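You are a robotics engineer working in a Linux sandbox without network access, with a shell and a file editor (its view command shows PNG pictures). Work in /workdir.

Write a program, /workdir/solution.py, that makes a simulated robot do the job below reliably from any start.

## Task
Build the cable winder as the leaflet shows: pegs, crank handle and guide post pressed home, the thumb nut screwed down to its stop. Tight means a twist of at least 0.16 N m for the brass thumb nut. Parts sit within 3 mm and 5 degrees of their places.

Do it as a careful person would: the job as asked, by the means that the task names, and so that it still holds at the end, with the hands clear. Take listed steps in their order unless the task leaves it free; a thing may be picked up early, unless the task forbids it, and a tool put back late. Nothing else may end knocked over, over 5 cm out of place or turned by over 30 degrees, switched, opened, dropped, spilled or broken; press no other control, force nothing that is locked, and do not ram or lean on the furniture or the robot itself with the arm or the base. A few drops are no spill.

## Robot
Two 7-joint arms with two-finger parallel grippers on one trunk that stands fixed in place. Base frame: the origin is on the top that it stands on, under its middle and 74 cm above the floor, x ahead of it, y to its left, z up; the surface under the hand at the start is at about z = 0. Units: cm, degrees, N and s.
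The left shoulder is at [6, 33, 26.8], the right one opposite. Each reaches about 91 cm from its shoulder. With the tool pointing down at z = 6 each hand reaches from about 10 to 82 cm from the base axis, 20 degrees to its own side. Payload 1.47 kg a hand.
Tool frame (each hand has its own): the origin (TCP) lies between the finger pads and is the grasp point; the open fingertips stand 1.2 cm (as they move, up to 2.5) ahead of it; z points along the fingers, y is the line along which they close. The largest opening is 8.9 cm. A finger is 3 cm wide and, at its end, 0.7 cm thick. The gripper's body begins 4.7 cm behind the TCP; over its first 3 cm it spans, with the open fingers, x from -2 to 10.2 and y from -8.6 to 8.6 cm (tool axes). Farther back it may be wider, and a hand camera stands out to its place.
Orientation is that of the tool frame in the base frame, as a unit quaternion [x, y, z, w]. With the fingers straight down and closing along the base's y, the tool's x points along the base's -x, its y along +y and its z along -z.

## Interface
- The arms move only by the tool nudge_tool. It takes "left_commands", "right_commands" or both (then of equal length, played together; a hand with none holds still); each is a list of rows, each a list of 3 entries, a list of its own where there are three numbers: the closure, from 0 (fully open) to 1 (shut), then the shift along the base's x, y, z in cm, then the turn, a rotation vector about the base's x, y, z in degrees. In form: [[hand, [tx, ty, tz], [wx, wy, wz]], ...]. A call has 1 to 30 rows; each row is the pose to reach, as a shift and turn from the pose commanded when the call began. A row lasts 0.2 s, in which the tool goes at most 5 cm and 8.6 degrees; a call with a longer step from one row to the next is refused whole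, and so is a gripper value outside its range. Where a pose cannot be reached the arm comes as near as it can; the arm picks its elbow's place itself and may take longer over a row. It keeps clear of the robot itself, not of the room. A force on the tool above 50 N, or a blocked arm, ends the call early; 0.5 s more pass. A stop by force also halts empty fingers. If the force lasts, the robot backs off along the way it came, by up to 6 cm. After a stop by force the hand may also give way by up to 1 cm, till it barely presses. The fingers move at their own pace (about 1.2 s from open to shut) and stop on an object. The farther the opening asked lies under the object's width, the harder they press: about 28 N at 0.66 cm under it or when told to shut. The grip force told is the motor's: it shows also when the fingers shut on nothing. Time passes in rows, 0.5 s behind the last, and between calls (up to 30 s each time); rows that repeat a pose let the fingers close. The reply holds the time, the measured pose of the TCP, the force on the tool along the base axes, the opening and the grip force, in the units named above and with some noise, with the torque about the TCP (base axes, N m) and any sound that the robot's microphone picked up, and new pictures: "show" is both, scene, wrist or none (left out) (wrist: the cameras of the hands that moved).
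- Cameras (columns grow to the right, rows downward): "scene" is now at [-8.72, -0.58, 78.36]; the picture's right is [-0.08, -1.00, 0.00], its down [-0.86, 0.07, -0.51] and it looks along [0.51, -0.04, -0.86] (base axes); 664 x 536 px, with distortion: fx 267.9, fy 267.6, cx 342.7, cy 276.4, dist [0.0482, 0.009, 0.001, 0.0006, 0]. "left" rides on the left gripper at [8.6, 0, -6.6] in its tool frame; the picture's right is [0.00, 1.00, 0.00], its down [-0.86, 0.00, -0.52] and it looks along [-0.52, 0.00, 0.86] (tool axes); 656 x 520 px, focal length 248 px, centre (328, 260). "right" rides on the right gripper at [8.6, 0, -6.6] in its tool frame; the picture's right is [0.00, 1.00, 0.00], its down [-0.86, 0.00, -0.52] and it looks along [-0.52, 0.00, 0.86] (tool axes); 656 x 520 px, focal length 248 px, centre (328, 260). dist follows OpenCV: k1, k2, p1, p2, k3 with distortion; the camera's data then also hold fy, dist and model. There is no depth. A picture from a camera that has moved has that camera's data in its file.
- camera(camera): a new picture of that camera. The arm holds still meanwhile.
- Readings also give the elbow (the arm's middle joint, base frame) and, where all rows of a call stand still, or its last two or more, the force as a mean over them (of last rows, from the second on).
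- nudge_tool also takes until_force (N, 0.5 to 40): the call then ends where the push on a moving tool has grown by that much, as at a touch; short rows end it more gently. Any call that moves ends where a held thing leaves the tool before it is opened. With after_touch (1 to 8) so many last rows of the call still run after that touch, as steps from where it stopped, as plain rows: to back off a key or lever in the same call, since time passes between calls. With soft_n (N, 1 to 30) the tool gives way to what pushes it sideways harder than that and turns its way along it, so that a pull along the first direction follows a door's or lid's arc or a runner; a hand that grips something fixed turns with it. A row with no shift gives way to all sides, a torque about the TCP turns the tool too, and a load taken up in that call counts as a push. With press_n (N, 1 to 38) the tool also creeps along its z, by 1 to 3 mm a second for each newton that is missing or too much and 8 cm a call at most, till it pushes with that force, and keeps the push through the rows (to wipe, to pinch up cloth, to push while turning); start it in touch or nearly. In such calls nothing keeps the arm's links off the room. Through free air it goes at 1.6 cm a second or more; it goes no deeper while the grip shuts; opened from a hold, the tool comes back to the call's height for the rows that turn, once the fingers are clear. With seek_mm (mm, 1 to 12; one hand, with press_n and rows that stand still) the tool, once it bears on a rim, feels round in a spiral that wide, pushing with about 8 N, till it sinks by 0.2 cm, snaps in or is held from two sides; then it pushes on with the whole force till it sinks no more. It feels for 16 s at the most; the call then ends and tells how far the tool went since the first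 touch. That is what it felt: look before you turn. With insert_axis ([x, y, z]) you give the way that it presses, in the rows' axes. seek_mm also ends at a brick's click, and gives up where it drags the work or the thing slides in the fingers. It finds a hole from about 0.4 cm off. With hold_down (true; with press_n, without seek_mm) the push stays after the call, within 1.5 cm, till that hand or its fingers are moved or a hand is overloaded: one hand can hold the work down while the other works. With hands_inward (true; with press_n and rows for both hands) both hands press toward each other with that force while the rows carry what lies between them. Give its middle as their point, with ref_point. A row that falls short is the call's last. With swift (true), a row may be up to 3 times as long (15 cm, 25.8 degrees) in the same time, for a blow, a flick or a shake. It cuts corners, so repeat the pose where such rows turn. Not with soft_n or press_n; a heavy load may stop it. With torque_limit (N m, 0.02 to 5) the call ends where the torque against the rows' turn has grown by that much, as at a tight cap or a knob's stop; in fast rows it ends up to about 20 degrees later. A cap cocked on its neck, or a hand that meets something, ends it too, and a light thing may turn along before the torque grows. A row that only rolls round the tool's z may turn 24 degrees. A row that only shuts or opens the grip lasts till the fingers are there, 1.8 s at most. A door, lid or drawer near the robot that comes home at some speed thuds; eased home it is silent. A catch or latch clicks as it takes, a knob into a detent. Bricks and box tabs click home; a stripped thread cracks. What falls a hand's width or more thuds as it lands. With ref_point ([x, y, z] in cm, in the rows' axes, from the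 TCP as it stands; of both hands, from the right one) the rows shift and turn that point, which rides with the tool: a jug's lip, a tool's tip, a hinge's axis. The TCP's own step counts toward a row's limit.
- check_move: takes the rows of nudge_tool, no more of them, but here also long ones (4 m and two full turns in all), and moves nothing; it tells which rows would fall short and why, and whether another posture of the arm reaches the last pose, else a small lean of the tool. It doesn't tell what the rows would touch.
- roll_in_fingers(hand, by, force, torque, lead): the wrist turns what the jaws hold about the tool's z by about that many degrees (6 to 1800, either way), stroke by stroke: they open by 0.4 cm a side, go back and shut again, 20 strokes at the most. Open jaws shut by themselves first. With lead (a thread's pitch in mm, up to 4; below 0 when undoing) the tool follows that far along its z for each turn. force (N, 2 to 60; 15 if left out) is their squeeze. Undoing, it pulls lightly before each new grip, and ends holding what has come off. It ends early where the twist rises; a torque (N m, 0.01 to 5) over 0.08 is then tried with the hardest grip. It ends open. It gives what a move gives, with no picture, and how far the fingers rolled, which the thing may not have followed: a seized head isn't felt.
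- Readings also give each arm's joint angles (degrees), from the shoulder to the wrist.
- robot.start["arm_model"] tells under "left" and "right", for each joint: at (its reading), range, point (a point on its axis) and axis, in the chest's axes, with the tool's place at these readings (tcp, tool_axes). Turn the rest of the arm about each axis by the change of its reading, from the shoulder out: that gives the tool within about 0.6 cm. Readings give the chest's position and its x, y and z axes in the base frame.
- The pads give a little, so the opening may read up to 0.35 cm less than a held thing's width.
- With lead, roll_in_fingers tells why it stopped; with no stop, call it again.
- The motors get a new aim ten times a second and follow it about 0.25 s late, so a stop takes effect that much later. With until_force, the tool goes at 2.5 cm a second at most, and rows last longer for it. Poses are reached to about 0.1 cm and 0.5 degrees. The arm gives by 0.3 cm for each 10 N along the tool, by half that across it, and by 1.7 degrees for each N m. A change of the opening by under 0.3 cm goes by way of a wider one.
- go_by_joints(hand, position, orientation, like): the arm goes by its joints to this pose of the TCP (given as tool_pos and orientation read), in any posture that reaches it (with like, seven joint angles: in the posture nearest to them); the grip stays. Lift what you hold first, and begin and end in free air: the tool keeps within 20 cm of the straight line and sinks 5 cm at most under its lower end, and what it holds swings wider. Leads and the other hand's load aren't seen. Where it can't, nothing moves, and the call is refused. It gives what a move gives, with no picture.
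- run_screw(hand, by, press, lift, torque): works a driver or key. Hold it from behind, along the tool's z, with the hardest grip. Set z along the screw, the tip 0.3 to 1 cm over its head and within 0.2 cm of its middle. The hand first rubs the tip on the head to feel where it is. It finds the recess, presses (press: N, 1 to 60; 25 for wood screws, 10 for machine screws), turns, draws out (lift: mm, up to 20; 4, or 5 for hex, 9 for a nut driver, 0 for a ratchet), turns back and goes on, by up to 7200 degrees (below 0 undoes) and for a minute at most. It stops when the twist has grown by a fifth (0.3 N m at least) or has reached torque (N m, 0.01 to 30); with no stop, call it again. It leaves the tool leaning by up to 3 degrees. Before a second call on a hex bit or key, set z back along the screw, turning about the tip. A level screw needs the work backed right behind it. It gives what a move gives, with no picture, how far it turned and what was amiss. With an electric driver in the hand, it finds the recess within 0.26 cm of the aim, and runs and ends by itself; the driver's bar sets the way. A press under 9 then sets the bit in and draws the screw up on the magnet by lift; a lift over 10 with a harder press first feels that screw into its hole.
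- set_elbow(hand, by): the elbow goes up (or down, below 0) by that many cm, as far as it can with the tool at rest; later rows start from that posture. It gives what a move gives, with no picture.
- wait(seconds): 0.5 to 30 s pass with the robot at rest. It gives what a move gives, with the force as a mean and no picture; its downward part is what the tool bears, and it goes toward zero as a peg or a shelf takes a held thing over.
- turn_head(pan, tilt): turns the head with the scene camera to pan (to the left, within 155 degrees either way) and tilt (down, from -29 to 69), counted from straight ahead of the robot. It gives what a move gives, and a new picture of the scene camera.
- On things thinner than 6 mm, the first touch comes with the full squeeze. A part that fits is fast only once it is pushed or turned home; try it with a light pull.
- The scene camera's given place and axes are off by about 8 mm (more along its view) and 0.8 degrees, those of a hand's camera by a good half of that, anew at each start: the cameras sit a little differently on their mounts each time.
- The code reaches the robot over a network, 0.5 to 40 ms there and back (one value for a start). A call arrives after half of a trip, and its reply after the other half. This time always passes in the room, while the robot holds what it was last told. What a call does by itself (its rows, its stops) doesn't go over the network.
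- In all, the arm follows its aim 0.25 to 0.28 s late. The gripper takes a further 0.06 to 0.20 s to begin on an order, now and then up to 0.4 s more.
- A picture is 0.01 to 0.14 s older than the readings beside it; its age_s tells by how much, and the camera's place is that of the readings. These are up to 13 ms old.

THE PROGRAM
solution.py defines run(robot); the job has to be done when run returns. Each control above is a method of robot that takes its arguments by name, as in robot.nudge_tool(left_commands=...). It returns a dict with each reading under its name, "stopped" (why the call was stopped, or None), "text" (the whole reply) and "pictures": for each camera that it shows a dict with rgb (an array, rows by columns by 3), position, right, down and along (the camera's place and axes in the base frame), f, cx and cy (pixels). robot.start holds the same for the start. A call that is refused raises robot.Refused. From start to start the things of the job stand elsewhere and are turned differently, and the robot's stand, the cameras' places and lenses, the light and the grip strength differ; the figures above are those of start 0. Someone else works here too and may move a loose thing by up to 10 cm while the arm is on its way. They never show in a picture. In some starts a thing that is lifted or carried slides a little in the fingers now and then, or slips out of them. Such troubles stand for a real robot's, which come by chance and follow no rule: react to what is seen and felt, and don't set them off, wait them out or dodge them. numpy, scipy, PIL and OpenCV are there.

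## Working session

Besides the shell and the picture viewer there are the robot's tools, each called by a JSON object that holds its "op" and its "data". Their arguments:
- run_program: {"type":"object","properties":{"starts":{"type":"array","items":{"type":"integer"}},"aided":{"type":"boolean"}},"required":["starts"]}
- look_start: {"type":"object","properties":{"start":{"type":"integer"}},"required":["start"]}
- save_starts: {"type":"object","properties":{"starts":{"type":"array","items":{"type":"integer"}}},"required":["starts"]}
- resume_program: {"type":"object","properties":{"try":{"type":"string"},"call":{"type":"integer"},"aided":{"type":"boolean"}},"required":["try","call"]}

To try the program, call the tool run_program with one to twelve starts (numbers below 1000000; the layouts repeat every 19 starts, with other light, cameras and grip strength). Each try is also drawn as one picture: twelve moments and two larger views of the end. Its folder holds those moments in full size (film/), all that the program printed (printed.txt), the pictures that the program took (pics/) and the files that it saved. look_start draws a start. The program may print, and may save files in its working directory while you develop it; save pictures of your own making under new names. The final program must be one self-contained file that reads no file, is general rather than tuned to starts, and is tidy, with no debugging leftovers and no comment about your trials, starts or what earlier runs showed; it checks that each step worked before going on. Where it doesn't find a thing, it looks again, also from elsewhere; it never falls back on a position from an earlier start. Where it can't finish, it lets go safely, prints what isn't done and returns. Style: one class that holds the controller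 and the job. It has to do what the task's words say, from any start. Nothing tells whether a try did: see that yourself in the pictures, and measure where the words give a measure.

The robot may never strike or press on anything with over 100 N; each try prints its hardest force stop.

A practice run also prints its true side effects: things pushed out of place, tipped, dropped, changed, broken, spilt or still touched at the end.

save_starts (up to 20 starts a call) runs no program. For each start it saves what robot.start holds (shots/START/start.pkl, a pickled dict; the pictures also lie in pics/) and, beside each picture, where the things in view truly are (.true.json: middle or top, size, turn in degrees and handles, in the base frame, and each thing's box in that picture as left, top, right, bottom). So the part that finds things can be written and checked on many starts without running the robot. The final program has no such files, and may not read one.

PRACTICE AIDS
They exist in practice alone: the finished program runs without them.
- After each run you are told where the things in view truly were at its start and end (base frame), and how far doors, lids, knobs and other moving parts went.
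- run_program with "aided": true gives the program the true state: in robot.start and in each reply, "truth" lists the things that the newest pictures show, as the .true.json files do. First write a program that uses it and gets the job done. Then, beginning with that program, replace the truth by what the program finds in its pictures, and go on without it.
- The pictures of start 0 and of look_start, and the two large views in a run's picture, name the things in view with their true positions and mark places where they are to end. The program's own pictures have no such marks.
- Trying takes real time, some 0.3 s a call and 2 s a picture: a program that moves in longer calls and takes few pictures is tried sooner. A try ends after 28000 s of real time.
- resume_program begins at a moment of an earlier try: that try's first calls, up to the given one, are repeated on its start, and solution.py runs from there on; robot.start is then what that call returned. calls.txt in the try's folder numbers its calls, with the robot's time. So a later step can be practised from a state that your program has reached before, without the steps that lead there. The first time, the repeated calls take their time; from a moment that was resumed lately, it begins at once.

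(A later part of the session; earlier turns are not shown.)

```bash
cd /workdir && ls && wc -l src/*.py && cat build.py
```

```text
build.py
cams.py
ed.py
lst.py
pics
runs
shots
solution.py
src
src_019
src_021
src_025
src_026
start0
sumr.sh
t1.py
t10.py
t11.py
t12.py
t13.py
t14.py
t15.py
t16.py
t17.py
t18.py
t19.py
t2.py
t20.py
t21.py
t22.py
t23.py
t24.py
t25.py
t26.py
t27.py
t28.py
t29.py
t3.py
t30.py
t31.py
t32.py
t33.py
t34.py
t35.py
t36.py
t37.py
t38.py
t39.py
t4.py
t40.py
t5.py
t6.py
t7.py
t8.py
t9.py
v
   22 src/data.py
   77 src/devbase.py
   50 src/dims.py
  388 src/p1_vision.py
  296 src/p2_find.py
  194 src/p3_plan.py
  708 src/p4_job.py
   48 src/probe.py
   34 src/replay.py
   33 src/rl.py
   50 src/surv.py
 1900 total
import sys,re
text='\n'.join(re.sub(r'^from p\d\w* import \*\n\n','',open(f'/workdir/src/{n}.py').read(),flags=re.M) for n in ('p1_vision','p2_find','p3_plan','p4_job'))
if sys.argv[1:]!=['final']:
    text+='\n\n'+open('/workdir/src/trace.txt').read()
    for extra in sys.argv[1:]: text+='\n'+open(extra).read()
open('/workdir/solution.py','w').write(text)
compile(text,'solution.py','exec')
print(len(text.split('\n')),'lines')
```

```bash
cd /workdir && cat src/p3_plan.py
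```

```text
from p2_find import *


# ---------------------------------------------------------------------------- holding things

# How far above a standing part's underside the fingertips go; the first is preferred.
GRIP_HEIGHTS = {"ring": [.2], "nut": [.25], "blue": [1.8], "yellow": [1.3], "peg": [2.3], "handle": [2.65], "post": [4.3, 5.6]}
TILTS = (0, -18, 18, -35, 35)
# How far from a lying part's lower end it is gripped, and the tilt of the grip from which it can be stood up.
LYING_GRIP = {"ring": 1.3, "nut": 1.4, "peg": 3.4, "handle": 3.8, "post": 6.1}
SLANT = 55
PAD = np.array([0, 0, 1.5])  # the middle of the finger pads' contact, in the tool frame
CLEAR = 14.3                 # all that is carried stays above this height
OPEN_X = 24                  # from this x on the gripper can turn without meeting the mast or an arm's base
CRAMPED = 14                 # a hole nearer than this to an arm's base is out of reach beside the spool
DRAW = 4.2                   # how far the foot may be drawn out for that
RELEASE = {"ring": 4.9, "nut": 11.0}  # where these are let go: the palm meets the axle, and the thread begins


def width_between(kind, low, high):
    radii, heights = np.array(PROFILE[kind]).T
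    return 2 * radii[(heights >= low - .01) & (heights <= high + .01)].max()


def hold_at(part, heading, tilt, spot, width, cost, spare=False):
    """A part's pose in the frame of a tool that has its fingertips' lowest corner at a spot."""
    tool, corner = attitude(heading, tilt), np.array([-1.5 * np.sign(tilt), 0, fingertip(width)])
    return Record(**vars(body(part.kind, corner + (part.pos - spot) @ tool, tool.T @ part.rot)), width=width, cost=cost, spare=spare)


def standing_hold(kind, height, tilt, cost=0):
    """A hold on a standing part, from a height upward, with its axis through the middle of the pads."""
    aside = (1.55 * np.sin(np.radians(tilt)) - 1.5 * np.sign(tilt)) * np.cos(np.radians(tilt))
    return hold_at(body(kind, [0, 0, 0]), 0, tilt, [aside, 0, height], width_between(kind, height, 99),
                   cost + abs(tilt) / 15 + (tilt > 0))


def lying_hold(kind, heading, tilt):
    """A hold on a lying part, with the fingertips just over the table."""
    spot = [LYING_GRIP[kind] - LENGTH[kind] / 2, 0, .15]
    return hold_at(posed(kind, np.zeros(3), 0, 90), heading, tilt, spot, 2 * RADIUS[kind], abs(tilt) / 30)


def holds_for(part):
    """The usual holds on a part; on a lying one, the first is that from which it can be stood up."""
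    if is_lying(part):
        holds = [lying_hold(part.kind, heading, tilt) for heading, tilt in [(180, SLANT), *product((0, 180), TILTS)]]
        return list(filter(is_firm, holds))
    return [standing_hold(part.kind, height, tilt, 2 * rank)
            for rank, height in enumerate(GRIP_HEIGHTS[part.kind]) for tilt in TILTS if is_upright(part)]


def spare_holds(part):
    """Holds that only serve to move a small part out of a tight spot: anywhere on it, or end to end."""
    kind, axis, floor = part.kind, part.rot[:, 2], surface(part)[:, 2].min()
    on_end = abs(axis[2]) > .99
    for quarter, tilt, aside in product([0] if on_end else range(0, 4, 2 - is_lying(part)), TILTS, np.arange(-3.5, 3.6, .5)):
        heading = bearing(part.rot[:, 1]) + 90 * (quarter - 1)
        offset = aside * turn(heading * UP)[:, 0]
        beside = centre(part)[2] + (offset @ axis) * axis[2] - RADIUS[kind]
        height = floor + GRIP_HEIGHTS[kind][0] if on_end else max(floor, beside) + .15
        hold = hold_at(part, heading, tilt, np.append((centre(part) + offset)[:2], height),
                       LENGTH[kind] if quarter % 2 else 2 * RADIUS[kind], abs(tilt) / 15 + quarter % 2, spare=True)
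        hold.cost += abs(centre(hold)[0])
        if is_firm(hold) and clearances(tool_pose(hold, resting(hold, np.zeros(3))), hold.width)[-4:].min() > .5:
            yield hold


def is_firm(hold):
    """Whether enough of a small part's thick length lies between the pads."""
    thick = [height for radius, height in PROFILE[hold.kind] if radius > RADIUS[hold.kind] - .21]
    x, _, z = (hold.pos + np.outer(np.arange(min(thick), max(thick), .1), hold.rot[:, 2])).T
    return np.sum((np.abs(x) < 1.3) & (z > .3) & (z < fingertip(hold.width) - .15)) >= 4


def can_stand(hold):
    """Whether a hold lets the part be brought upright without tilting the tool too far."""
    return hold.rot[2, 2] < -.68


def resting(hold, spot, yaw=0):
    """A held part on a spot of the table: upright if the hold allows it, else on its side."""
    return posed(hold.kind, spot, yaw, 0 if can_stand(hold) else 90)


def tool_pose(hold, place, spin=0):
    """The tool's pose that puts a held part at a place, spun about its own axis."""
    rot = place.rot @ turn(spin * UP) @ hold.rot.T
    return place.pos - rot @ hold.pos, rot


def carried(hold, pose):
    """A held part where a pose of the tool puts it."""
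    return body(hold.kind, pose[0] + pose[1] @ hold.pos, pose[1] @ hold.rot)


def slid(hold, down, change):
    """A hold in which the part has moved (across, between the pads, down) and turned; down is in the tool frame."""
    down, rot = unit(down * [1, 0, 1]), turn(change[3:])
    shift = change[:3] @ [np.cross([0, 1, 0], down), [0, 1, 0], down]
    return Record(**{**vars(hold), "pos": PAD + shift + rot @ (hold.pos - PAD), "rot": rot @ hold.rot})


def raised(pose, height):
    return pose[0] + height * UP, pose[1]


def aloft(pose, hold):
    """A pose, raised till the fingers and what they hold clear all that stands on the table."""
    lowest = min(pose[0][2] - 3.2, surface(carried(hold, pose))[:, 2].min() if hold else np.inf)
    return raised(pose, max(0, CLEAR - lowest))


def staged(pose):
    """A pose moved out from between the mast and the arms' bases."""
    return np.maximum(pose[0], [OPEN_X, -np.inf, -np.inf]), pose[1]


def box_points(boxes, step=.6):
    return np.concatenate([list(product(*[np.linspace(a, b, int(2 + (b - a) / step)) for a, b in zip(low, high)]))
                           for low, high in boxes])


def robot_points(pan):
    """Points on the mast and its bracket, in the space behind it, and on the room that the arms' bases claim."""
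    columns = [(0, 0, 4.7, 0, 7), (-.5, 0, 1.8, 7, 40), (-4, 0, 1.8, 0, 40), (-7.5, 0, 1.8, 0, 40)]
    columns += [(x, y, radius, 0, top) for x, y, _ in SHOULDER.values() for radius, top in ((7.9, 8), (5.3, 36))]
    rings = [circle(x, y, z, radius, int(8 * radius))[0] for x, y, radius, low, high in columns for z in np.arange(low, high + .1)]
    return np.concatenate(rings + [box_points([((-10, -2.5, 8.9), (6.3, 2.5, 10.3))], .8) @ turn(pan * UP).T])


def gap(points, pose, opening):
    """The least distance between some points and the gripper; below 0 if one is inside it."""
    local = ((points - pose[0]) @ pose[1]).astype(np.float32)
    boxes = gripper_boxes(opening).astype(np.float32)[:, :, None]
    gaps = np.maximum(boxes[:, 0] - local, local - boxes[:, 1])
    return np.min(np.linalg.norm(np.maximum(gaps, 0), axis=-1) + np.minimum(gaps.max(-1), 0), initial=9)


def clearances(pose, opening):
    """How high each of the gripper's boxes is above the table."""
    return pose[0][2] + (gripper_boxes(opening) * pose[1][2]).min(1).sum(1)


def strain(hand, pose):
    """A cost for how near an arm is to its limits at a pose."""
    wrist = pose[0] - 24.7 * pose[1][:, 2] - SHOULDER[hand]
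    along = wrist @ pose[1][:, 2]
    distance = np.hypot(along, np.linalg.norm(wrist - along * pose[1][:, 2]) - 7.6)
    swing = max(abs(polar(hand, end)[3]) for end in (pose, staged(pose)))
    if not 12.7 < distance < 64 or swing > 155:
        return np.inf
    return max(0, 17 - distance) ** 2 / 2 + max(0, distance - 48) ** 2 / 30 + max(0, swing - 115) ** 2 / 500


def postures(hold, place, spins, margin, solid, guessed):
    """The ways for either hand to have a held part at a place, with what they cost.

    solid are points of known things and guessed are points on top of unknown ones.
    """
    solid, guessed = (points[np.linalg.norm((points - place.pos)[:, :2], axis=1) < 30] for points in (solid, guessed))
    ways, opening = [], hold.width + margin
    for spin in spins:
        pose = tool_pose(hold, place, spin)
        strains = {hand: strain(hand, pose) for hand in SIDE}
        possible = min(strains.values()) < np.inf and clearances(pose, opening)[-4:].min() > .3
        room = gap(solid, pose, opening) if possible else 0
        if room > .1:
            cost = 6 * max(0, 1.2 - room) ** 2 + 6 * max(0, 1 - gap(guessed, pose, opening)) ** 2
            ways += [Record(hand=hand, hold=hold, place=place, spin=spin, pose=pose, opening=opening, cost=cost + extra, reachable=None)
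                     for hand, extra in strains.items() if extra < np.inf]
    return ways


def sight_line(way):
    """The place of a way's part, and that of the camera as it looks at it from a little higher."""
    return np.array([centre(way.place), way.pose[0] + way.pose[1] @ CAMERA + 5 * UP])


def is_obstructed(way, solid):
    return cdist(np.linspace(*sight_line(way), 20)[3:], solid).min() < .7


def other_hand(hand):
    return "left" if hand == "right" else "right"


def turning_cost(pick, put):
    """A cost for the turn between two ways; a disc's holes have to come out along the foot, as in the leaflet."""
    spin = put.spin - pick.spin
    if pick.hold.kind in DISCS and spin % 90:
        return np.inf
    swings = [polar(way.hand, way.pose)[3] for way in (pick, put)]
    return abs(swings[1] - swings[0]) / 200 + 2 * (pick.hold.kind == "yellow" and spin != 0)
```

```bash
cd /workdir && sed -n 1,360p src/p4_job.py
```

```text
from p3_plan import *


# ---------------------------------------------------------------------------- the controller and the job

# Two rounds of looks for each hand: x, distance from the foot toward its own side, the camera's swing and its tilt.
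STATIONS = [[(24, 10, -130, 25), (38, 0, -50, 15), (40, 18, 20, 20), (28, 26, 110, 10)],
            [(30, 3, 130, 20), (44, 14, -110, 15), (32, 30, -60, 28), (24, 14, 30, 25)]]
SPINS = range(0, 360, 15)
# Offsets (x, y, turn) from the measured place, for one try after another at an insertion.
SEARCH = [(0, 0, 0), (0, 0, 0), (.12, 0, 2), (-.12, 0, -2), (0, .12, 4), (0, -.12, -4)]
NUT_TORQUE = .22
TRIES = 12  # for each part


class CableWinder:
    """Drives the robot and builds the winder.  Any trouble raises RuntimeError, and leads to a fresh survey."""

    def __init__(self, robot):
        self.robot, self.reply = robot, dict(robot.start)
        self.closure = {hand: 0. for hand in SIDE}
        self.parked = set()
        self.correction = {hand: np.zeros(6) for hand in SIDE}
        self.calibrated = False
        self.lost = True               # whether the winder has to be sought with the head's camera
        self.drawn = False             # whether the foot has been drawn out
        self.started = False           # whether any part has been gripped yet
        self.foot = self.spool = None  # the foot, and the pose of what turns on its axle
        self.done = []                 # the seats that are filled
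        self.loose = []                # the block and the parts on the table
        self.clutter = np.zeros(AREA.shape[:2])
        self.hand = self.hold = None   # the hand that holds a part, and that part's pose in its tool frame
        self.grasp = None              # that pose when the part was gripped, or when it last slid
        self.doubted = set()           # the kinds of things whose places were doubted in this step
        self.tried = []                # the lines of sight of the ways that were taken in this step

    # ------------------------------------------------------------------------ moving

    def pose(self, hand):
        return np.array(self.reply[hand + "_tool_pos"]), Rotation.from_quat(self.reply[hand + "_orientation"]).as_matrix()

    def rows(self, hand, poses):
        start, start_rot = self.pose(hand)
        rows, twist = [], np.zeros(3)
        for pos, rot in poses:
            short = turn_between(start_rot, rot)
            twist = short + 360 * unit(short) * round((twist - short) @ unit(short) / 360)
            rows.append([self.closure[hand], (pos - start).tolist(), twist.tolist()])
        return {hand + "_commands": rows}

    def nudge(self, hand, poses, **options):
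        """One call of rows.  Returns False if it ended at the touch that was asked for."""
        self.reply = self.robot.nudge_tool(**self.rows(hand, poses), **options)
        stopped = self.reply["stopped"]
        if stopped and "as much as was asked" not in stopped:
            raise RuntimeError(f"the {hand} hand was {stopped}")
        return not stopped

    def move(self, hand, poses, pace=4., **options):
        """Go through some poses, at a pace in cm for each row.  Returns False if a touch ended the move."""
        steps = subdivide([self.pose(hand), *poses], pace, 6.5)
        for first in range(0, len(steps), 20):
            part = steps[first:first + 20]
            if not self.nudge(hand, part, **options):
                return False
            if np.linalg.norm(self.pose(hand)[0] - part[-1][0]) > 1:
                raise RuntimeError(f"the {hand} hand fell short")
        return True

    def lower(self, hand, pose, heights):
        """Come down toward a pose in stages, taking out part of the sideways error at each.  Returns False at a touch."""
        for height in heights:
            pos, rot = self.pose(hand)
            aim = pose[0] + height * UP
            aim[:2] -= .45 * (aim - pos)[:2] * (np.linalg.norm((aim - pos)[:2]) < .25)
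            if not self.move(hand, [(aim, pose[1] if height > .6 else rot)], 1.5, until_force=6):
                return False
        return True

    def held_by(self, hand):
        return self.hold if hand == self.hand else None

    def lift(self, hand):
        """Rise clear of the table's things, or as far as the arm can."""
        self.nudge(hand, subdivide([self.pose(hand), aloft(self.pose(hand), self.held_by(hand))], 1.5, 6.5))

    def way(self, hand, pose, hold=None):
        """The poses that lead a lifted hand round to the place above a pose."""
        start, end = aloft(self.pose(hand), self.held_by(hand)), aloft(pose, hold or self.held_by(hand))
        return [staged(start), *arc(hand, staged(start), staged(end)), end]

    def can_reach(self, hand, pose, hold=None):
        """Whether a hand gets to a pose, and far enough above it for a part that it will hold there."""
        self.make_room(hand)
        poses = self.way(hand, pose, hold)
        return "every row is in reach" in self.robot.check_move(**self.rows(hand, [*poses, raised(poses[-1], 1), pose]))["text"]

    def travel(self, hand, pose):
        self.make_room(hand)
        self.parked.discard(hand)
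        self.move(hand, self.way(hand, pose), 3. if self.hand == hand else 4.)
        if self.reply[hand + "_elbow"][2] < 35:
            self.reply = self.robot.set_elbow(hand=hand, by=30)

    def park(self, hand):
        if hand not in self.parked:
            self.move(hand, self.way(hand, (np.array([30, 56 * SIDE[hand], 30]), attitude(44 * SIDE[hand]))))
            self.parked.add(hand)

    def make_room(self, hand):
        self.park(other_hand(hand))

    def set_opening(self, hand, opening, wait=True):
        """Ask for an opening: at once, or along with the next move."""
        self.closure[hand] = float(np.clip(1 - opening / 8.9, 0, 1))
        if wait:
            self.nudge(hand, [self.pose(hand)] * 3)

    # ------------------------------------------------------------------------ looking

    def look(self, hand):
        self.nudge(hand, [self.pose(hand)], show="wrist")
        return mounted(make_view(self.reply, hand), self.correction[hand])

    def past_held(self, view):
        """A view in which nothing is sought behind the part that its own hand holds."""
        if view.hand != self.hand:
            return view
        points = surface(self.hold)
        return Record(**{**vars(view), "boxes": np.concatenate([view.boxes, [[points.min(0), points.max(0)]]])})

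    def seated(self, seat, frames=None):
        """A part at its seat; the post's is on the foot and all others are on the spool."""
        frame = (frames or (self.foot, self.spool))[seat.kind != "post"]
        return body(seat.kind, frame.pos + frame.rot @ [seat.x, seat.y, seat.z], frame.rot)

    def winder(self, frames=None):
        return [frames[0] if frames else self.foot] + [self.seated(seat, frames) for seat in self.done]

    def in_hand(self):
        return [carried(self.hold, self.pose(self.hand))] if self.hand else []

    def fit_winder(self, views, frames, play=.3, reaches=(5, 3, 2, 1.5)):
        """The foot's and the spool's poses that suit the pictures best near given ones, and the share of edges found."""
        def moved(x):
            foot = shifted(frames[0], np.insert(x[:3], 2, 0))
            return foot, body("spool", foot.pos + [x[3], x[4], 0], turn(x[5] * UP) @ frames[1].rot)

        result = fit(lambda x: list(product(views, self.winder(moved(x)))), [play, play, 2, .05, .05, 4], reaches,
                     lambda x: self.winder(moved(x)) + self.in_hand())
        shares, counts = (values[::len(self.done) + 1] for values in (result.shares, result.counts))
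        return Record(frames=moved(result.x), share=result.share, foot_share=shares @ counts / max(counts.sum(), 1))

    def track_winder(self, view):
        result = self.fit_winder([view], (self.foot, self.spool), reaches=(8, 5, 3, 2, 1.5))
        if result.share < .5:
            raise RuntimeError("the winder isn't where it was")
        self.foot, self.spool = result.frames

    def find_winder(self, views):
        """Find the winder where it was, or else anywhere on the table.  Returns whether it is found."""
        def best(guesses):
            return max((self.fit_winder(views, frames, .5, (6, 4, 2, 1.5)) for frames in guesses), key=lambda result: result.share)

        result = best([(self.foot, self.spool)])
        discs = [seat for seat in self.done if seat.kind in DISCS]
        rough = rough_flat(views, "foot", discs[-1:]) if result.share < .65 else None
        if rough:
            foot = best([(foot, foot) for foot in (rough, turned(rough, 180 * UP))]).frames[0]
            angles = range(0, [1, 90, 360][len(discs)], 15)
            result = max(result, best([(foot, shifted(foot, [0, 0, 0, angle])) for angle in angles]), key=lambda result: result.share)
        self.foot, self.spool = result.frames
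        return max(result.share, result.foot_share) > .55

    def over_seat(self, views, seat, height):
        """The part that the pictures show at a seat, near some height, with the share of its edges found."""
        part = shifted(self.seated(seat), [0, 0, height - seat.z, 0])
        others = [self.seated(other) for other in self.done if other != seat] + [self.foot] + self.in_hand()
        result = fit(lambda x: list(product(views, [shifted(part, x)])), [.04, .04, .3, 1], (4, 3, 2, 1.5), lambda x: others)
        return Record(**vars(shifted(part, result.x)), share=result.share)

    def is_seated(self, views, seat):
        part = self.over_seat(views, seat, seat.z)
        return part.share > .55 and abs(part.pos[2] - seat.z) < .3

    def track_hold(self, view, spread=(.02, .1, .3, .5, 1.5, 3)):
        """Measure how the held part sits between the fingers; it may have slid down, or even tipped."""
        def attempt(depth, tip):
            start = slid(self.grasp, down, np.array([0, 0, depth, 0, tip, 0]))
            result = fit(lambda x: [(view, carried(slid(start, down, x), pose))], spread, (6, 4, 2, 1.5), lambda x: self.winder())
            return np.average([result.share, .6], weights=[result.counts[0], 15]), slid(start, down, result.x)

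        self.check_grip()
        pose = self.pose(self.hand)
        down = -pose[1][2]
        share, self.hold = attempt(0, 0)
        for doubt, tips in ((.65, [0]), (.42, [-20, -10, 10, 20])):
            if share < doubt:
                better, hold = max((attempt(*start) for start in product((-.5, 0, .5, 1, 1.5), tips)), key=lambda result: result[0])
                if better > max(share + .15, .5):
                    share, self.hold, self.grasp = better, hold, hold
        if share < .3:
            raise RuntimeError(f"the {self.hold.kind} isn't seen between the fingers")

    def is_holding(self):
        return self.reply[self.hand + "_grip_width"] > self.hold.width - .55 and self.reply[self.hand + "_grip_force"] > 5

    def check_grip(self):
        if not self.is_holding():
            raise RuntimeError(f"the {self.hold.kind} isn't in the fingers")

    # ------------------------------------------------------------------------ surveying

    def spot_foot(self):
        """Find the foot roughly with the head's camera, moving the arms and the head if need be."""
        foot = None if self.foot else rough_flat([prepared(make_view(self.robot.start, "scene"))], "foot")
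        for pan in (0, -40, 40):
            if foot is None:
                for hand in SIDE:
                    self.park(hand)
                self.reply = self.robot.turn_head(pan=pan, tilt=60)
                foot = rough_flat([prepared(make_view(self.reply, "scene"))], "foot")
        if foot is None:
            raise RuntimeError("the winder's foot isn't seen")
        self.foot = self.spool = foot

    def look_round(self, stations):
        """Pictures of the table from both hands."""
        views = []
        for hand in sorted(SIDE, key=lambda hand: hand in self.parked):
            if hand != self.hand:
                self.set_opening(hand, .6, wait=False)
            for x, away, swing, tilt in stations:
                pos = np.array([x, SIDE[hand] * max(SIDE[hand] * self.foot.pos[1] + away, -10), 23])
                pose = pos, attitude(bearing(pos - SHOULDER[hand]) + SIDE[hand] * swing, tilt)
                if self.can_reach(hand, pose):
                    self.travel(hand, pose)
                    views.append(self.past_held(self.look(hand)))
        return [prepared(view) for view in views]

    def calibrate(self, views):
        """Learn how the hand cameras sit on their mounts, from the foot, the block and the discs.

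        Where a camera's pictures are matched badly, the fit begins anew from another guess.
        """
        flats = [flat for flat in (rough_flat(views, kind) for kind in FACE) if flat]
        if len(flats) < 2:
            raise RuntimeError("too little of the kit is seen")
        start, best, chance = self.correction, 0, np.random.default_rng(0)
        for _ in range(15):
            result = fit_mounts(views, flats, start)
            worse = min(SIDE, key=result.shares.get)
            if result.shares[worse] > best:
                self.correction, best = result.corrections, result.shares[worse]
            if best > .78:
                break
            start = {**self.correction, worse: chance.normal(0, MOUNT_SPREAD)}
        self.calibrated = best > .7
        return [mounted(view, self.correction[view.hand]) for view in views]

    def next_seats(self):
        """The empty seats of the leaflet's next step."""
        empty = [seat for seat in SEATS if seat not in self.done]
        return [seat for seat in empty if seat.kind == empty[0].kind]

    def missing(self):
        """The kinds of the parts that are neither mounted, held nor known to be on the table."""
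        kinds = [seat.kind for seat in SEATS if seat not in self.done]
        for thing in self.loose + self.in_hand():
            if thing.kind in kinds:
                kinds.remove(thing.kind)
        return kinds

    def take_stock(self, views):
        """Bring the winder, the loose parts and the clutter up to date with some pictures."""
        self.done += [seat for seat in self.next_seats() if not self.hand and self.is_seated(views, seat)]
        gone = self.missing() if self.started else []
        earlier, self.loose = [thing for thing in self.loose if thing.kind in SMALL], []
        for kind in ["block"] + [kind for kind in DISCS if kind in self.missing()]:
            self.loose += find_flat(views, kind, self.winder())
        for seat in self.next_seats():
            if seat.kind in gone and seat.kind in self.missing():
                heights = np.arange(seat.z + .4, seat.entry + .4, .4)
                part = max((self.over_seat(views, seat, height) for height in heights), key=lambda part: part.share)
                self.loose += [part] * bool(part.share > .65)
        self.loose += find_small(views, self.missing(), self.winder() + self.loose, earlier)
        self.clutter = clutter_heights(views, self.winder() + self.loose)

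    def survey(self):
        """Find the winder and all parts; what the first round of looks misses is sought from other places."""
        if self.lost:
            self.spot_foot()
        views = []
        for stations in STATIONS:
            views += self.look_round(stations)
            if not self.calibrated:
                views = self.calibrate(views)
            self.lost = not self.find_winder(views)
            if not self.lost:
                self.take_stock(views)
                if not self.missing():
                    return
        if self.lost:
            raise RuntimeError("the winder isn't seen")

    # ------------------------------------------------------------------------ planning

    def obstacles(self, but=None):
        """Points of the known things, and points on top of the unknown ones."""
        solid = [surface(thing) for thing in self.winder() + self.loose if thing is not but]
        guessed = (AREA + self.clutter[..., None] * UP)[::2, ::2][self.clutter[::2, ::2] > 0]
        return np.concatenate(solid + [robot_points(self.reply["head pan, tilt"][0])]), guessed

    def goal(self, seat, height=None):
        """A part over its seat, by default at the height where the hand is done with it."""
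        goal = self.seated(seat)
        if seat.kind not in PINS:
            goal.pos[:2] = self.foot.pos[:2]
        goal.pos[2] = RELEASE.get(seat.kind, seat.z) if height is None else height
        return goal

    def repeats(self, way):
        """How often a way like this one has been taken in vain."""
        return sum(np.linalg.norm(sight_line(way) - line) < 5 for line in self.tried)

    def mountings(self, hold, seats, spins=SPINS):
        """The ways to bring a held part to one of some seats."""
        if hold.spare or not can_stand(hold) or (hold.kind == "nut" and hold.rot[2, 2] > -.99):
            return []
        ways, obstacles = [], self.obstacles()
        for seat in seats:
            for way in postures(hold, self.goal(seat), spins, 1, *obstacles):
                entering = self.goal(seat, seat.entry + 1)
                pos, rot = tool_pose(hold, entering, way.spin)
                unseen = hidden(entering.pos + np.outer([0, .5, 1, 2], UP), pos + rot @ CAMERA, self.winder())
                way.seat, way.cost = seat, way.cost + 3 * unseen.sum() + self.repeats(way)
                ways.append(way)
        return ways

    def is_reachable(self, way):
        if way.reachable is None:
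            way.reachable = self.can_reach(way.hand, way.pose, way.hold)
        return way.reachable

    def cheapest(self, ways):
        """The cheapest of some ways that is in reach, or None."""
        return next(filter(self.is_reachable, sorted(ways, key=lambda way: way.cost)[:50]), None)

    def picks(self, part, holds, margin):
        """The ways to take up a part by some holds."""
        obstacles, spins = self.obstacles(but=part), SPINS if is_upright(part) or is_upright(flipped(part)) else [0]
        ways = [way for hold in holds for way in postures(hold, part, spins, margin, *obstacles)]
        for way in ways:
            way.cost += way.hold.cost + 4 * is_obstructed(way, obstacles[0]) + 2 * self.repeats(way) + .5 * (way.hand in self.parked)
        return ways

    def choose_pick(self, seats):
        """The best way to take up a part for some seats by a usual hold, best of all one that needs no second grip; or None."""
        picks, mountings = [], {}
        for part in self.loose:
```

```bash
cd /workdir && sed -n 360,710p src/p4_job.py
```

```text
        for part in self.loose:
            for number, hold in enumerate(holds_for(part) if part.kind == seats[0].kind else []):
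                key = is_lying(part), number
                if key not in mountings:
                    mountings[key] = self.mountings(hold, seats)
                picks += [(pick, mountings[key]) for pick in self.picks(part, [hold], 1.8)]
        regrip = 10 + min((put.cost for puts in mountings.values() for put in puts), default=0)
        plans = [(pick.cost + regrip + 8 * (not can_stand(pick.hold)), pick, pick) for pick, _ in picks]
        plans += [(pick.cost + put.cost + turning_cost(pick, put), pick, put)
                  for pick, puts in picks for put in puts if put.hand == pick.hand]
        for cost, pick, put in sorted(plans, key=lambda plan: plan[0]):
            if cost < np.inf and False not in (pick.reachable, put.reachable) and self.is_reachable(pick) and self.is_reachable(put):
                return pick
        return None

    def choose_rescue(self, kind):
        """A way to take up a part that lies awkwardly, or else a small part that hems it in."""
        wanted = [part for part in self.loose if part.kind == kind]
        near = [thing for thing in self.loose if thing.kind != kind
                and any(np.linalg.norm(centre(thing) - centre(part)) < 9 for part in wanted)]
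        for parts in (wanted, near):
            way = self.cheapest([way for part in parts if part.kind in SMALL for way in self.picks(part, spare_holds(part), .8)])
            if way:
                return way
        raise RuntimeError(f"no {kind} is found within reach")

    def choose_mounting(self, seats):
        """The best way to bring the held part to one of some seats, or None."""
        kind, swing = self.hold.kind, polar(self.hand, self.pose(self.hand))[3]
        ways = [way for way in self.mountings(self.hold, seats, SPINS[::6] if kind in DISCS else SPINS) if way.hand == self.hand]
        for way in ways:
            way.cost += 2 * (kind == "yellow" and way.spin != 0) + abs(polar(way.hand, way.pose)[3] - swing) / 200
        return self.cheapest(ways)

    def choose_rest(self):
        """A way to put the held part on a free spot: upright, or else lying ready for the slanting grip."""
        kind, hand, obstacles = self.hold.kind, self.hand, self.obstacles()
        room = CELL * distance_transform_edt(~(around(self.winder() + self.loose, 0) | (self.clutter > 0)))
        merit = np.minimum(room - RADIUS[kind], 5) - .12 * np.linalg.norm(AREA - [32, self.foot.pos[1] / 3, 0], axis=-1)
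        while merit.max() > -3:
            spot = AREA[np.unravel_index(merit.argmax(), merit.shape)]
            merit[np.linalg.norm(AREA - spot, axis=-1) < 6] = -9
            plans = []
            for place in (resting(self.hold, spot, yaw) for yaw in SPINS):
                holds = [self.hold, holds_for(place)[0]] if is_lying(place) else [self.hold]
                plans += product(*[postures(hold, place, [0], 1.8, *obstacles) for hold in holds])
            for plan in sorted(plans, key=lambda plan: sum(way.cost for way in plan)):
                if all(way.hand == hand and way.cost < 3 for way in plan) and all(map(self.is_reachable, plan)):
                    return plan[0]
        raise RuntimeError(f"there is no free spot for the {kind}")

    # ------------------------------------------------------------------------ taking up and setting down

    def track_part(self, view, part, close=False):
        """A loose part as a picture shows it; from close by, it may turn out to be the other way round."""
        others = [thing for thing in self.winder() + self.loose if thing is not part]
        found = refined([view], part, others, reaches=(7, 4, 2, 1.5))
        if close:
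            found = either_way([view], found, others, bias=.03)
        if found.share < .3:
            raise RuntimeError(f"the {part.kind} isn't where it was")
        part.pos, part.rot = found.pos, found.rot

    def check_neighbours(self, view, part):
        """Raise if something that could have come near a part has left its place."""
        known = self.winder() + self.loose
        for thing in [self.foot] + self.loose:
            if thing is not part and np.linalg.norm(thing.pos - part.pos) < 22 and thing.kind not in self.doubted:
                found = refined([self.past_held(view)], thing, [other for other in known if other is not thing])
                if found.count > 40 and found.share < .35:
                    self.doubted.add(thing.kind)
                    raise RuntimeError(f"the {thing.kind} isn't where it was")

    def grip(self, hand, hold, part):
        """Close the fingers on a part that rests between them, and measure how it sits."""
        self.set_opening(hand, hold.width - .85)
        pos, rot = self.pose(hand)
        self.hand, self.started = hand, True
        axes = hold.rot if part.kind in SMALL else rot.T @ part.rot
        middle = (centre(part) - pos) @ rot * [1, 0, 1]
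        self.hold = Record(**{**vars(hold), "pos": middle - axes[:, 2] * LENGTH[part.kind] / 2, "rot": axes})
        self.check_grip()
        self.loose = [thing for thing in self.loose if thing is not part]
        self.hold.width, self.grasp = self.reply[hand + "_grip_width"], self.hold
        self.track_hold(self.look(hand), (.1, .15, .015, .5, 1, 2))
        self.grasp = self.hold

    def let_go(self, margin):
        hand, width = self.hand, self.hold.width
        self.hand = self.hold = None
        self.set_opening(hand, width + margin)

    def come_down(self, way, heights):
        if not self.lower(way.hand, tool_pose(way.hold, way.place, way.spin), heights):
            raise RuntimeError(f"the {way.hand} hand touched something on its way down")

    def pick(self, way):
        """Grip a part where it is, unless the close look shows that it lies the other way round."""
        hand, hold, part = way.hand, way.hold, way.place
        direction = part.rot[:, 2].copy()
        self.tried.append(sight_line(way))
        self.set_opening(hand, way.opening, wait=False)
        self.travel(hand, way.pose)
        view = self.look(hand)
        self.track_part(view, part)
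        self.check_neighbours(view, part)
        above = surface(part)[:, 2].max() + 1.3 + fingertip(hold.width) - way.pose[0][2]
        self.come_down(way, [above])
        self.track_part(self.look(hand), part, close=True)
        if part.rot[:, 2] @ direction < 0:
            return self.lift(hand)
        self.come_down(way, [above - .5, .7, 0])
        self.grip(hand, hold, part)

    def set_down(self):
        """Put the held part on the table, to be gripped anew."""
        hand, way = self.hand, self.choose_rest()
        self.travel(hand, way.pose)
        view = self.look(hand)
        self.track_hold(view)
        self.check_neighbours(view, way.place)
        way.hold = self.hold
        lowest = min(0, clearances(tool_pose(self.hold, way.place), self.hold.width).min())
        self.come_down(way, [2 - lowest, .7 - lowest])
        self.land(1.2)
        self.loose.append(way.place)

    def land(self, depth):
        """Lower the held part till it touches, let go of it and lift the hand."""
        hand = self.hand
        self.move(hand, [raised(self.pose(hand), -depth)], depth / 12, until_force=2)
        self.let_go(1.8)
        self.lift(hand)

    def draw_out(self, base):
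        """Draw the foot by its axle a little away from an arm's base, which leaves no room at the post's hole."""
        taken = around(self.loose, 1) | (self.clutter > 0)
        away = DRAW * unit((self.goal(SEATS[-1]).pos - base) * [1, 1, 0])
        shift = min((turn(angle * UP) @ away for angle in (0, -25, 25, -50, 50)),
                    key=lambda shift: np.sum(taken & footprint(shifted(self.foot, [*shift, 0]))))
        obstacles = self.obstacles(but=self.foot)
        way = self.cheapest([way for tilt in TILTS
                             for way in postures(standing_hold("foot", 5.5, tilt), self.foot, SPINS, 1.8, *obstacles)])
        if way is None:
            raise RuntimeError("the axle is out of reach")
        self.set_opening(way.hand, way.opening, wait=False)
        self.travel(way.hand, way.pose)
        self.track_winder(self.look(way.hand))
        way.place = self.foot
        self.come_down(way, [7.5, .7, 0])
        self.set_opening(way.hand, 0)
        self.drawn, (pos, rot) = True, self.pose(way.hand)
        self.move(way.hand, [(pos + shift, rot)], .3)
        self.set_opening(way.hand, way.opening)
        self.foot = self.spool = shifted(self.foot, [*(self.pose(way.hand)[0] - pos)[:2], 0, 0])
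        self.lift(way.hand)
        self.survey()

    # ------------------------------------------------------------------------ mounting

    def depth(self, seat):
        """How far the held part has gone onto the axle or into its hole."""
        return seat.entry - self.in_hand()[0].pos[2]

    def has_entered(self, seat):
        part = self.in_hand()[0]
        return np.linalg.norm((part.pos - self.goal(seat).pos)[:2]) < .3 and .3 < self.depth(seat) < seat.entry - seat.z + .3

    def sink(self, seat, depth, pace, force):
        """Lower the held part to a depth.  Returns False if it met a force on the way."""
        return depth <= self.depth(seat) or self.move(
            self.hand, [raised(self.pose(self.hand), self.depth(seat) - depth)], pace, until_force=force)

    def press(self, rows, **options):
        self.reply = self.robot.nudge_tool(**self.rows(self.hand, [self.pose(self.hand)] * rows), insert_axis=[0, 0, -1], **options)
        self.check_grip()

    def press_home(self, seat):
        """Press a pin into its hole.  Returns whether it snapped in."""
        self.sink(seat, 1.4, .12, 5)
        for force in (13, 20):
            snapped = "snap" in str(self.reply.get("heard"))
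            self.press(8, press_n=force)
            if snapped or "snap" in str(self.reply.get("heard")):
                return True
            if self.depth(seat) < .3:
                return False
        return self.depth(seat) > seat.entry - seat.z - .15

    def slide_on(self, seat):
        """Let a part down the axle, feeling round where it catches.  Returns whether it came far enough."""
        full = seat.entry - self.goal(seat).pos[2]
        stages = [(min(full, 1.7), .15), (full - 1.3, .5), (full + .3 * (seat.kind != "ring"), .15)]
        for tries_left in (2, 1, 0):
            all(self.sink(seat, depth, pace, 4) for depth, pace in stages)
            if self.depth(seat) > full - (.8 if seat.kind == "ring" else .25):
                return True
            if tries_left:
                self.press(2, press_n=4, seek_mm=3)
        return False

    def tighten(self):
        """Screw the nut down until the twist shows that it has met its stop."""
        hand, width = self.hand, self.hold.width
        pos, rot = self.pose(hand)
        centred = np.append(self.foot.pos[:2], RELEASE["nut"] + GRIP_HEIGHTS["nut"][0] + fingertip(width)), attitude(heading_of(rot))
        self.hand = self.hold = None
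        if np.linalg.norm(centred[0] - pos) > .25 or rot[2, 2] > -.999:
            self.set_opening(hand, width + 1)
            self.move(hand, [centred])
        for _ in range(4):
            self.reply = self.robot.roll_in_fingers(hand=hand, by=1080, force=15, torque=NUT_TORQUE, lead=1.25)
            self.closure[hand] = 1 - self.reply[hand + "_grip_width"] / 8.9
            if self.reply["stopped"]:
                break
        tight = "rose to the torque" in str(self.reply["stopped"])
        self.move(hand, arc(hand, self.pose(hand), centred))
        if not tight:
            raise RuntimeError("the nut didn't come tight")

    def insert(self, seat):
        return self.press_home(seat) if seat.kind in PINS else self.slide_on(seat)

    def turn_crank(self):
        """With the handle still in the fingers, set the discs square to the foot as the leaflet shows them."""
        def spool_yaw():
            return bearing(self.in_hand()[0].pos - self.foot.pos) + 45

        for _ in range(3):
            pos, rot = self.pose(self.hand)
            angle = wrap(bearing(self.foot.rot[:, 0]) - spool_yaw(), 90)
            back = turn(np.clip(angle, -10, 10) * UP)
            if abs(angle) > 1.5:
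                self.move(self.hand, [(self.foot.pos + back @ (pos - self.foot.pos), back @ rot)], .2, until_force=6)
        self.spool.rot = turn(spool_yaw() * UP)

    def complete(self, seat):
        """Leave an inserted part as it has to be, and look whether it sits there."""
        hand = self.hand
        if seat.kind in DISCS:
            yaw, home = bearing(self.in_hand()[0].rot[:, 0]), bearing(self.foot.rot[:, 0])
            self.spool = body("spool", self.foot.pos, turn((home + wrap(yaw - home, 90) if seat.kind == "blue" else yaw) * UP))
        if seat.kind == "handle":
            self.turn_crank()
        if seat.kind == "nut":
            self.tighten()
        else:
            self.let_go(1)
        self.lift(hand)
        view = self.look(hand)
        self.done.append(seat)
        result = self.fit_winder([view], (self.foot, self.spool), reaches=(8, 5, 3, 2, 1.5))
        self.foot, self.spool = result.frames
        if result.share < .5 or not self.is_seated([view], seat):
            raise RuntimeError(f"the {self.done.pop().kind} isn't seen at its seat")
        print(f"The {seat.kind} is mounted.")

    def mount(self, way):
        hand, seat = self.hand, way.seat

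        def aim(offset=(0, 0, 0)):
            goal = shifted(self.goal(seat, seat.entry), np.insert(offset, 2, 0))
            return tool_pose(self.hold, goal, way.spin)

        def align():
            view = self.look(hand)
            self.track_hold(view)
            self.track_winder(view)

        self.tried.append(sight_line(way))
        self.travel(hand, way.pose)
        align()
        for offset in SEARCH:
            self.lower(hand, aim(), [1.6, 1])
            align()
            if self.lower(hand, aim(offset), [.7, .45, .3, .18]) and self.insert(seat):
                return self.complete(seat)
            self.move(hand, [raised(self.pose(hand), max(self.depth(seat), -.5) + 1.6)], .5)
        self.lift(hand)
        self.set_down()
        raise RuntimeError(f"the {seat.kind} didn't go in")

    # ------------------------------------------------------------------------ the job

    def step(self):
        """Bring the next part to its seat, or at least nearer to it."""
        seats = self.next_seats()
        for base in SHOULDER.values():
            cramped = np.linalg.norm((self.goal(SEATS[-1]).pos - base)[:2]) < CRAMPED
            if cramped and not (self.drawn or self.hand) and len(self.done) < 2:
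                self.draw_out(base)
        if not self.hand:
            self.pick(self.choose_pick(seats) or self.choose_rescue(seats[0].kind))
        if self.hand:
            for seat in filter(self.has_entered, seats):
                if self.insert(seat):
                    return self.complete(seat)
            self.lift(self.hand)
            way = self.choose_mounting(seats)
            if way:
                self.mount(way)
            else:
                self.set_down()

    def recover(self):
        """Notice if the held part is gone, and lift the hands clear."""
        if self.hand and not self.is_holding():
            self.hand = self.hold = None
        for hand in SIDE:
            if hand not in self.parked:
                if hand != self.hand:
                    free = self.reply[hand + "_grip_width"] + (1 if self.reply[hand + "_grip_force"] > 5 else 0)
                    self.set_opening(hand, max(free, 8.9 * (1 - self.closure[hand])))
                self.lift(hand)

    def build(self):
        surveyed, tries = False, 0
        while len(self.done) < len(SEATS) and tries < TRIES:
            count = len(self.done)
            try:
                if not surveyed:
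                    self.recover()
                    self.survey()
                    surveyed = True
                if len(self.done) < len(SEATS):
                    self.step()
            except (RuntimeError, self.robot.Refused) as trouble:
                print(f"Trouble: {trouble}.")
                surveyed = False
            tries += 1
            if len(self.done) > count:
                tries, self.doubted, self.tried = 0, set(), []

    def finish(self):
        """Put down what is still held, take the hands away, and tell what is left undone."""
        for action in (self.recover, lambda: self.hand and self.set_down(), lambda: self.hand and self.land(CLEAR + 1),
                       lambda: self.park("left"), lambda: self.park("right")):
            try:
                action()
            except (RuntimeError, self.robot.Refused) as trouble:
                print(f"Trouble: {trouble}.")
        undone = [seat.kind for seat in SEATS if seat not in self.done]
        print("Not done: " + ", ".join(undone) if undone else "The cable winder is built.")


def run(robot):
    job = CableWinder(robot)
    job.build()
    job.finish()
```

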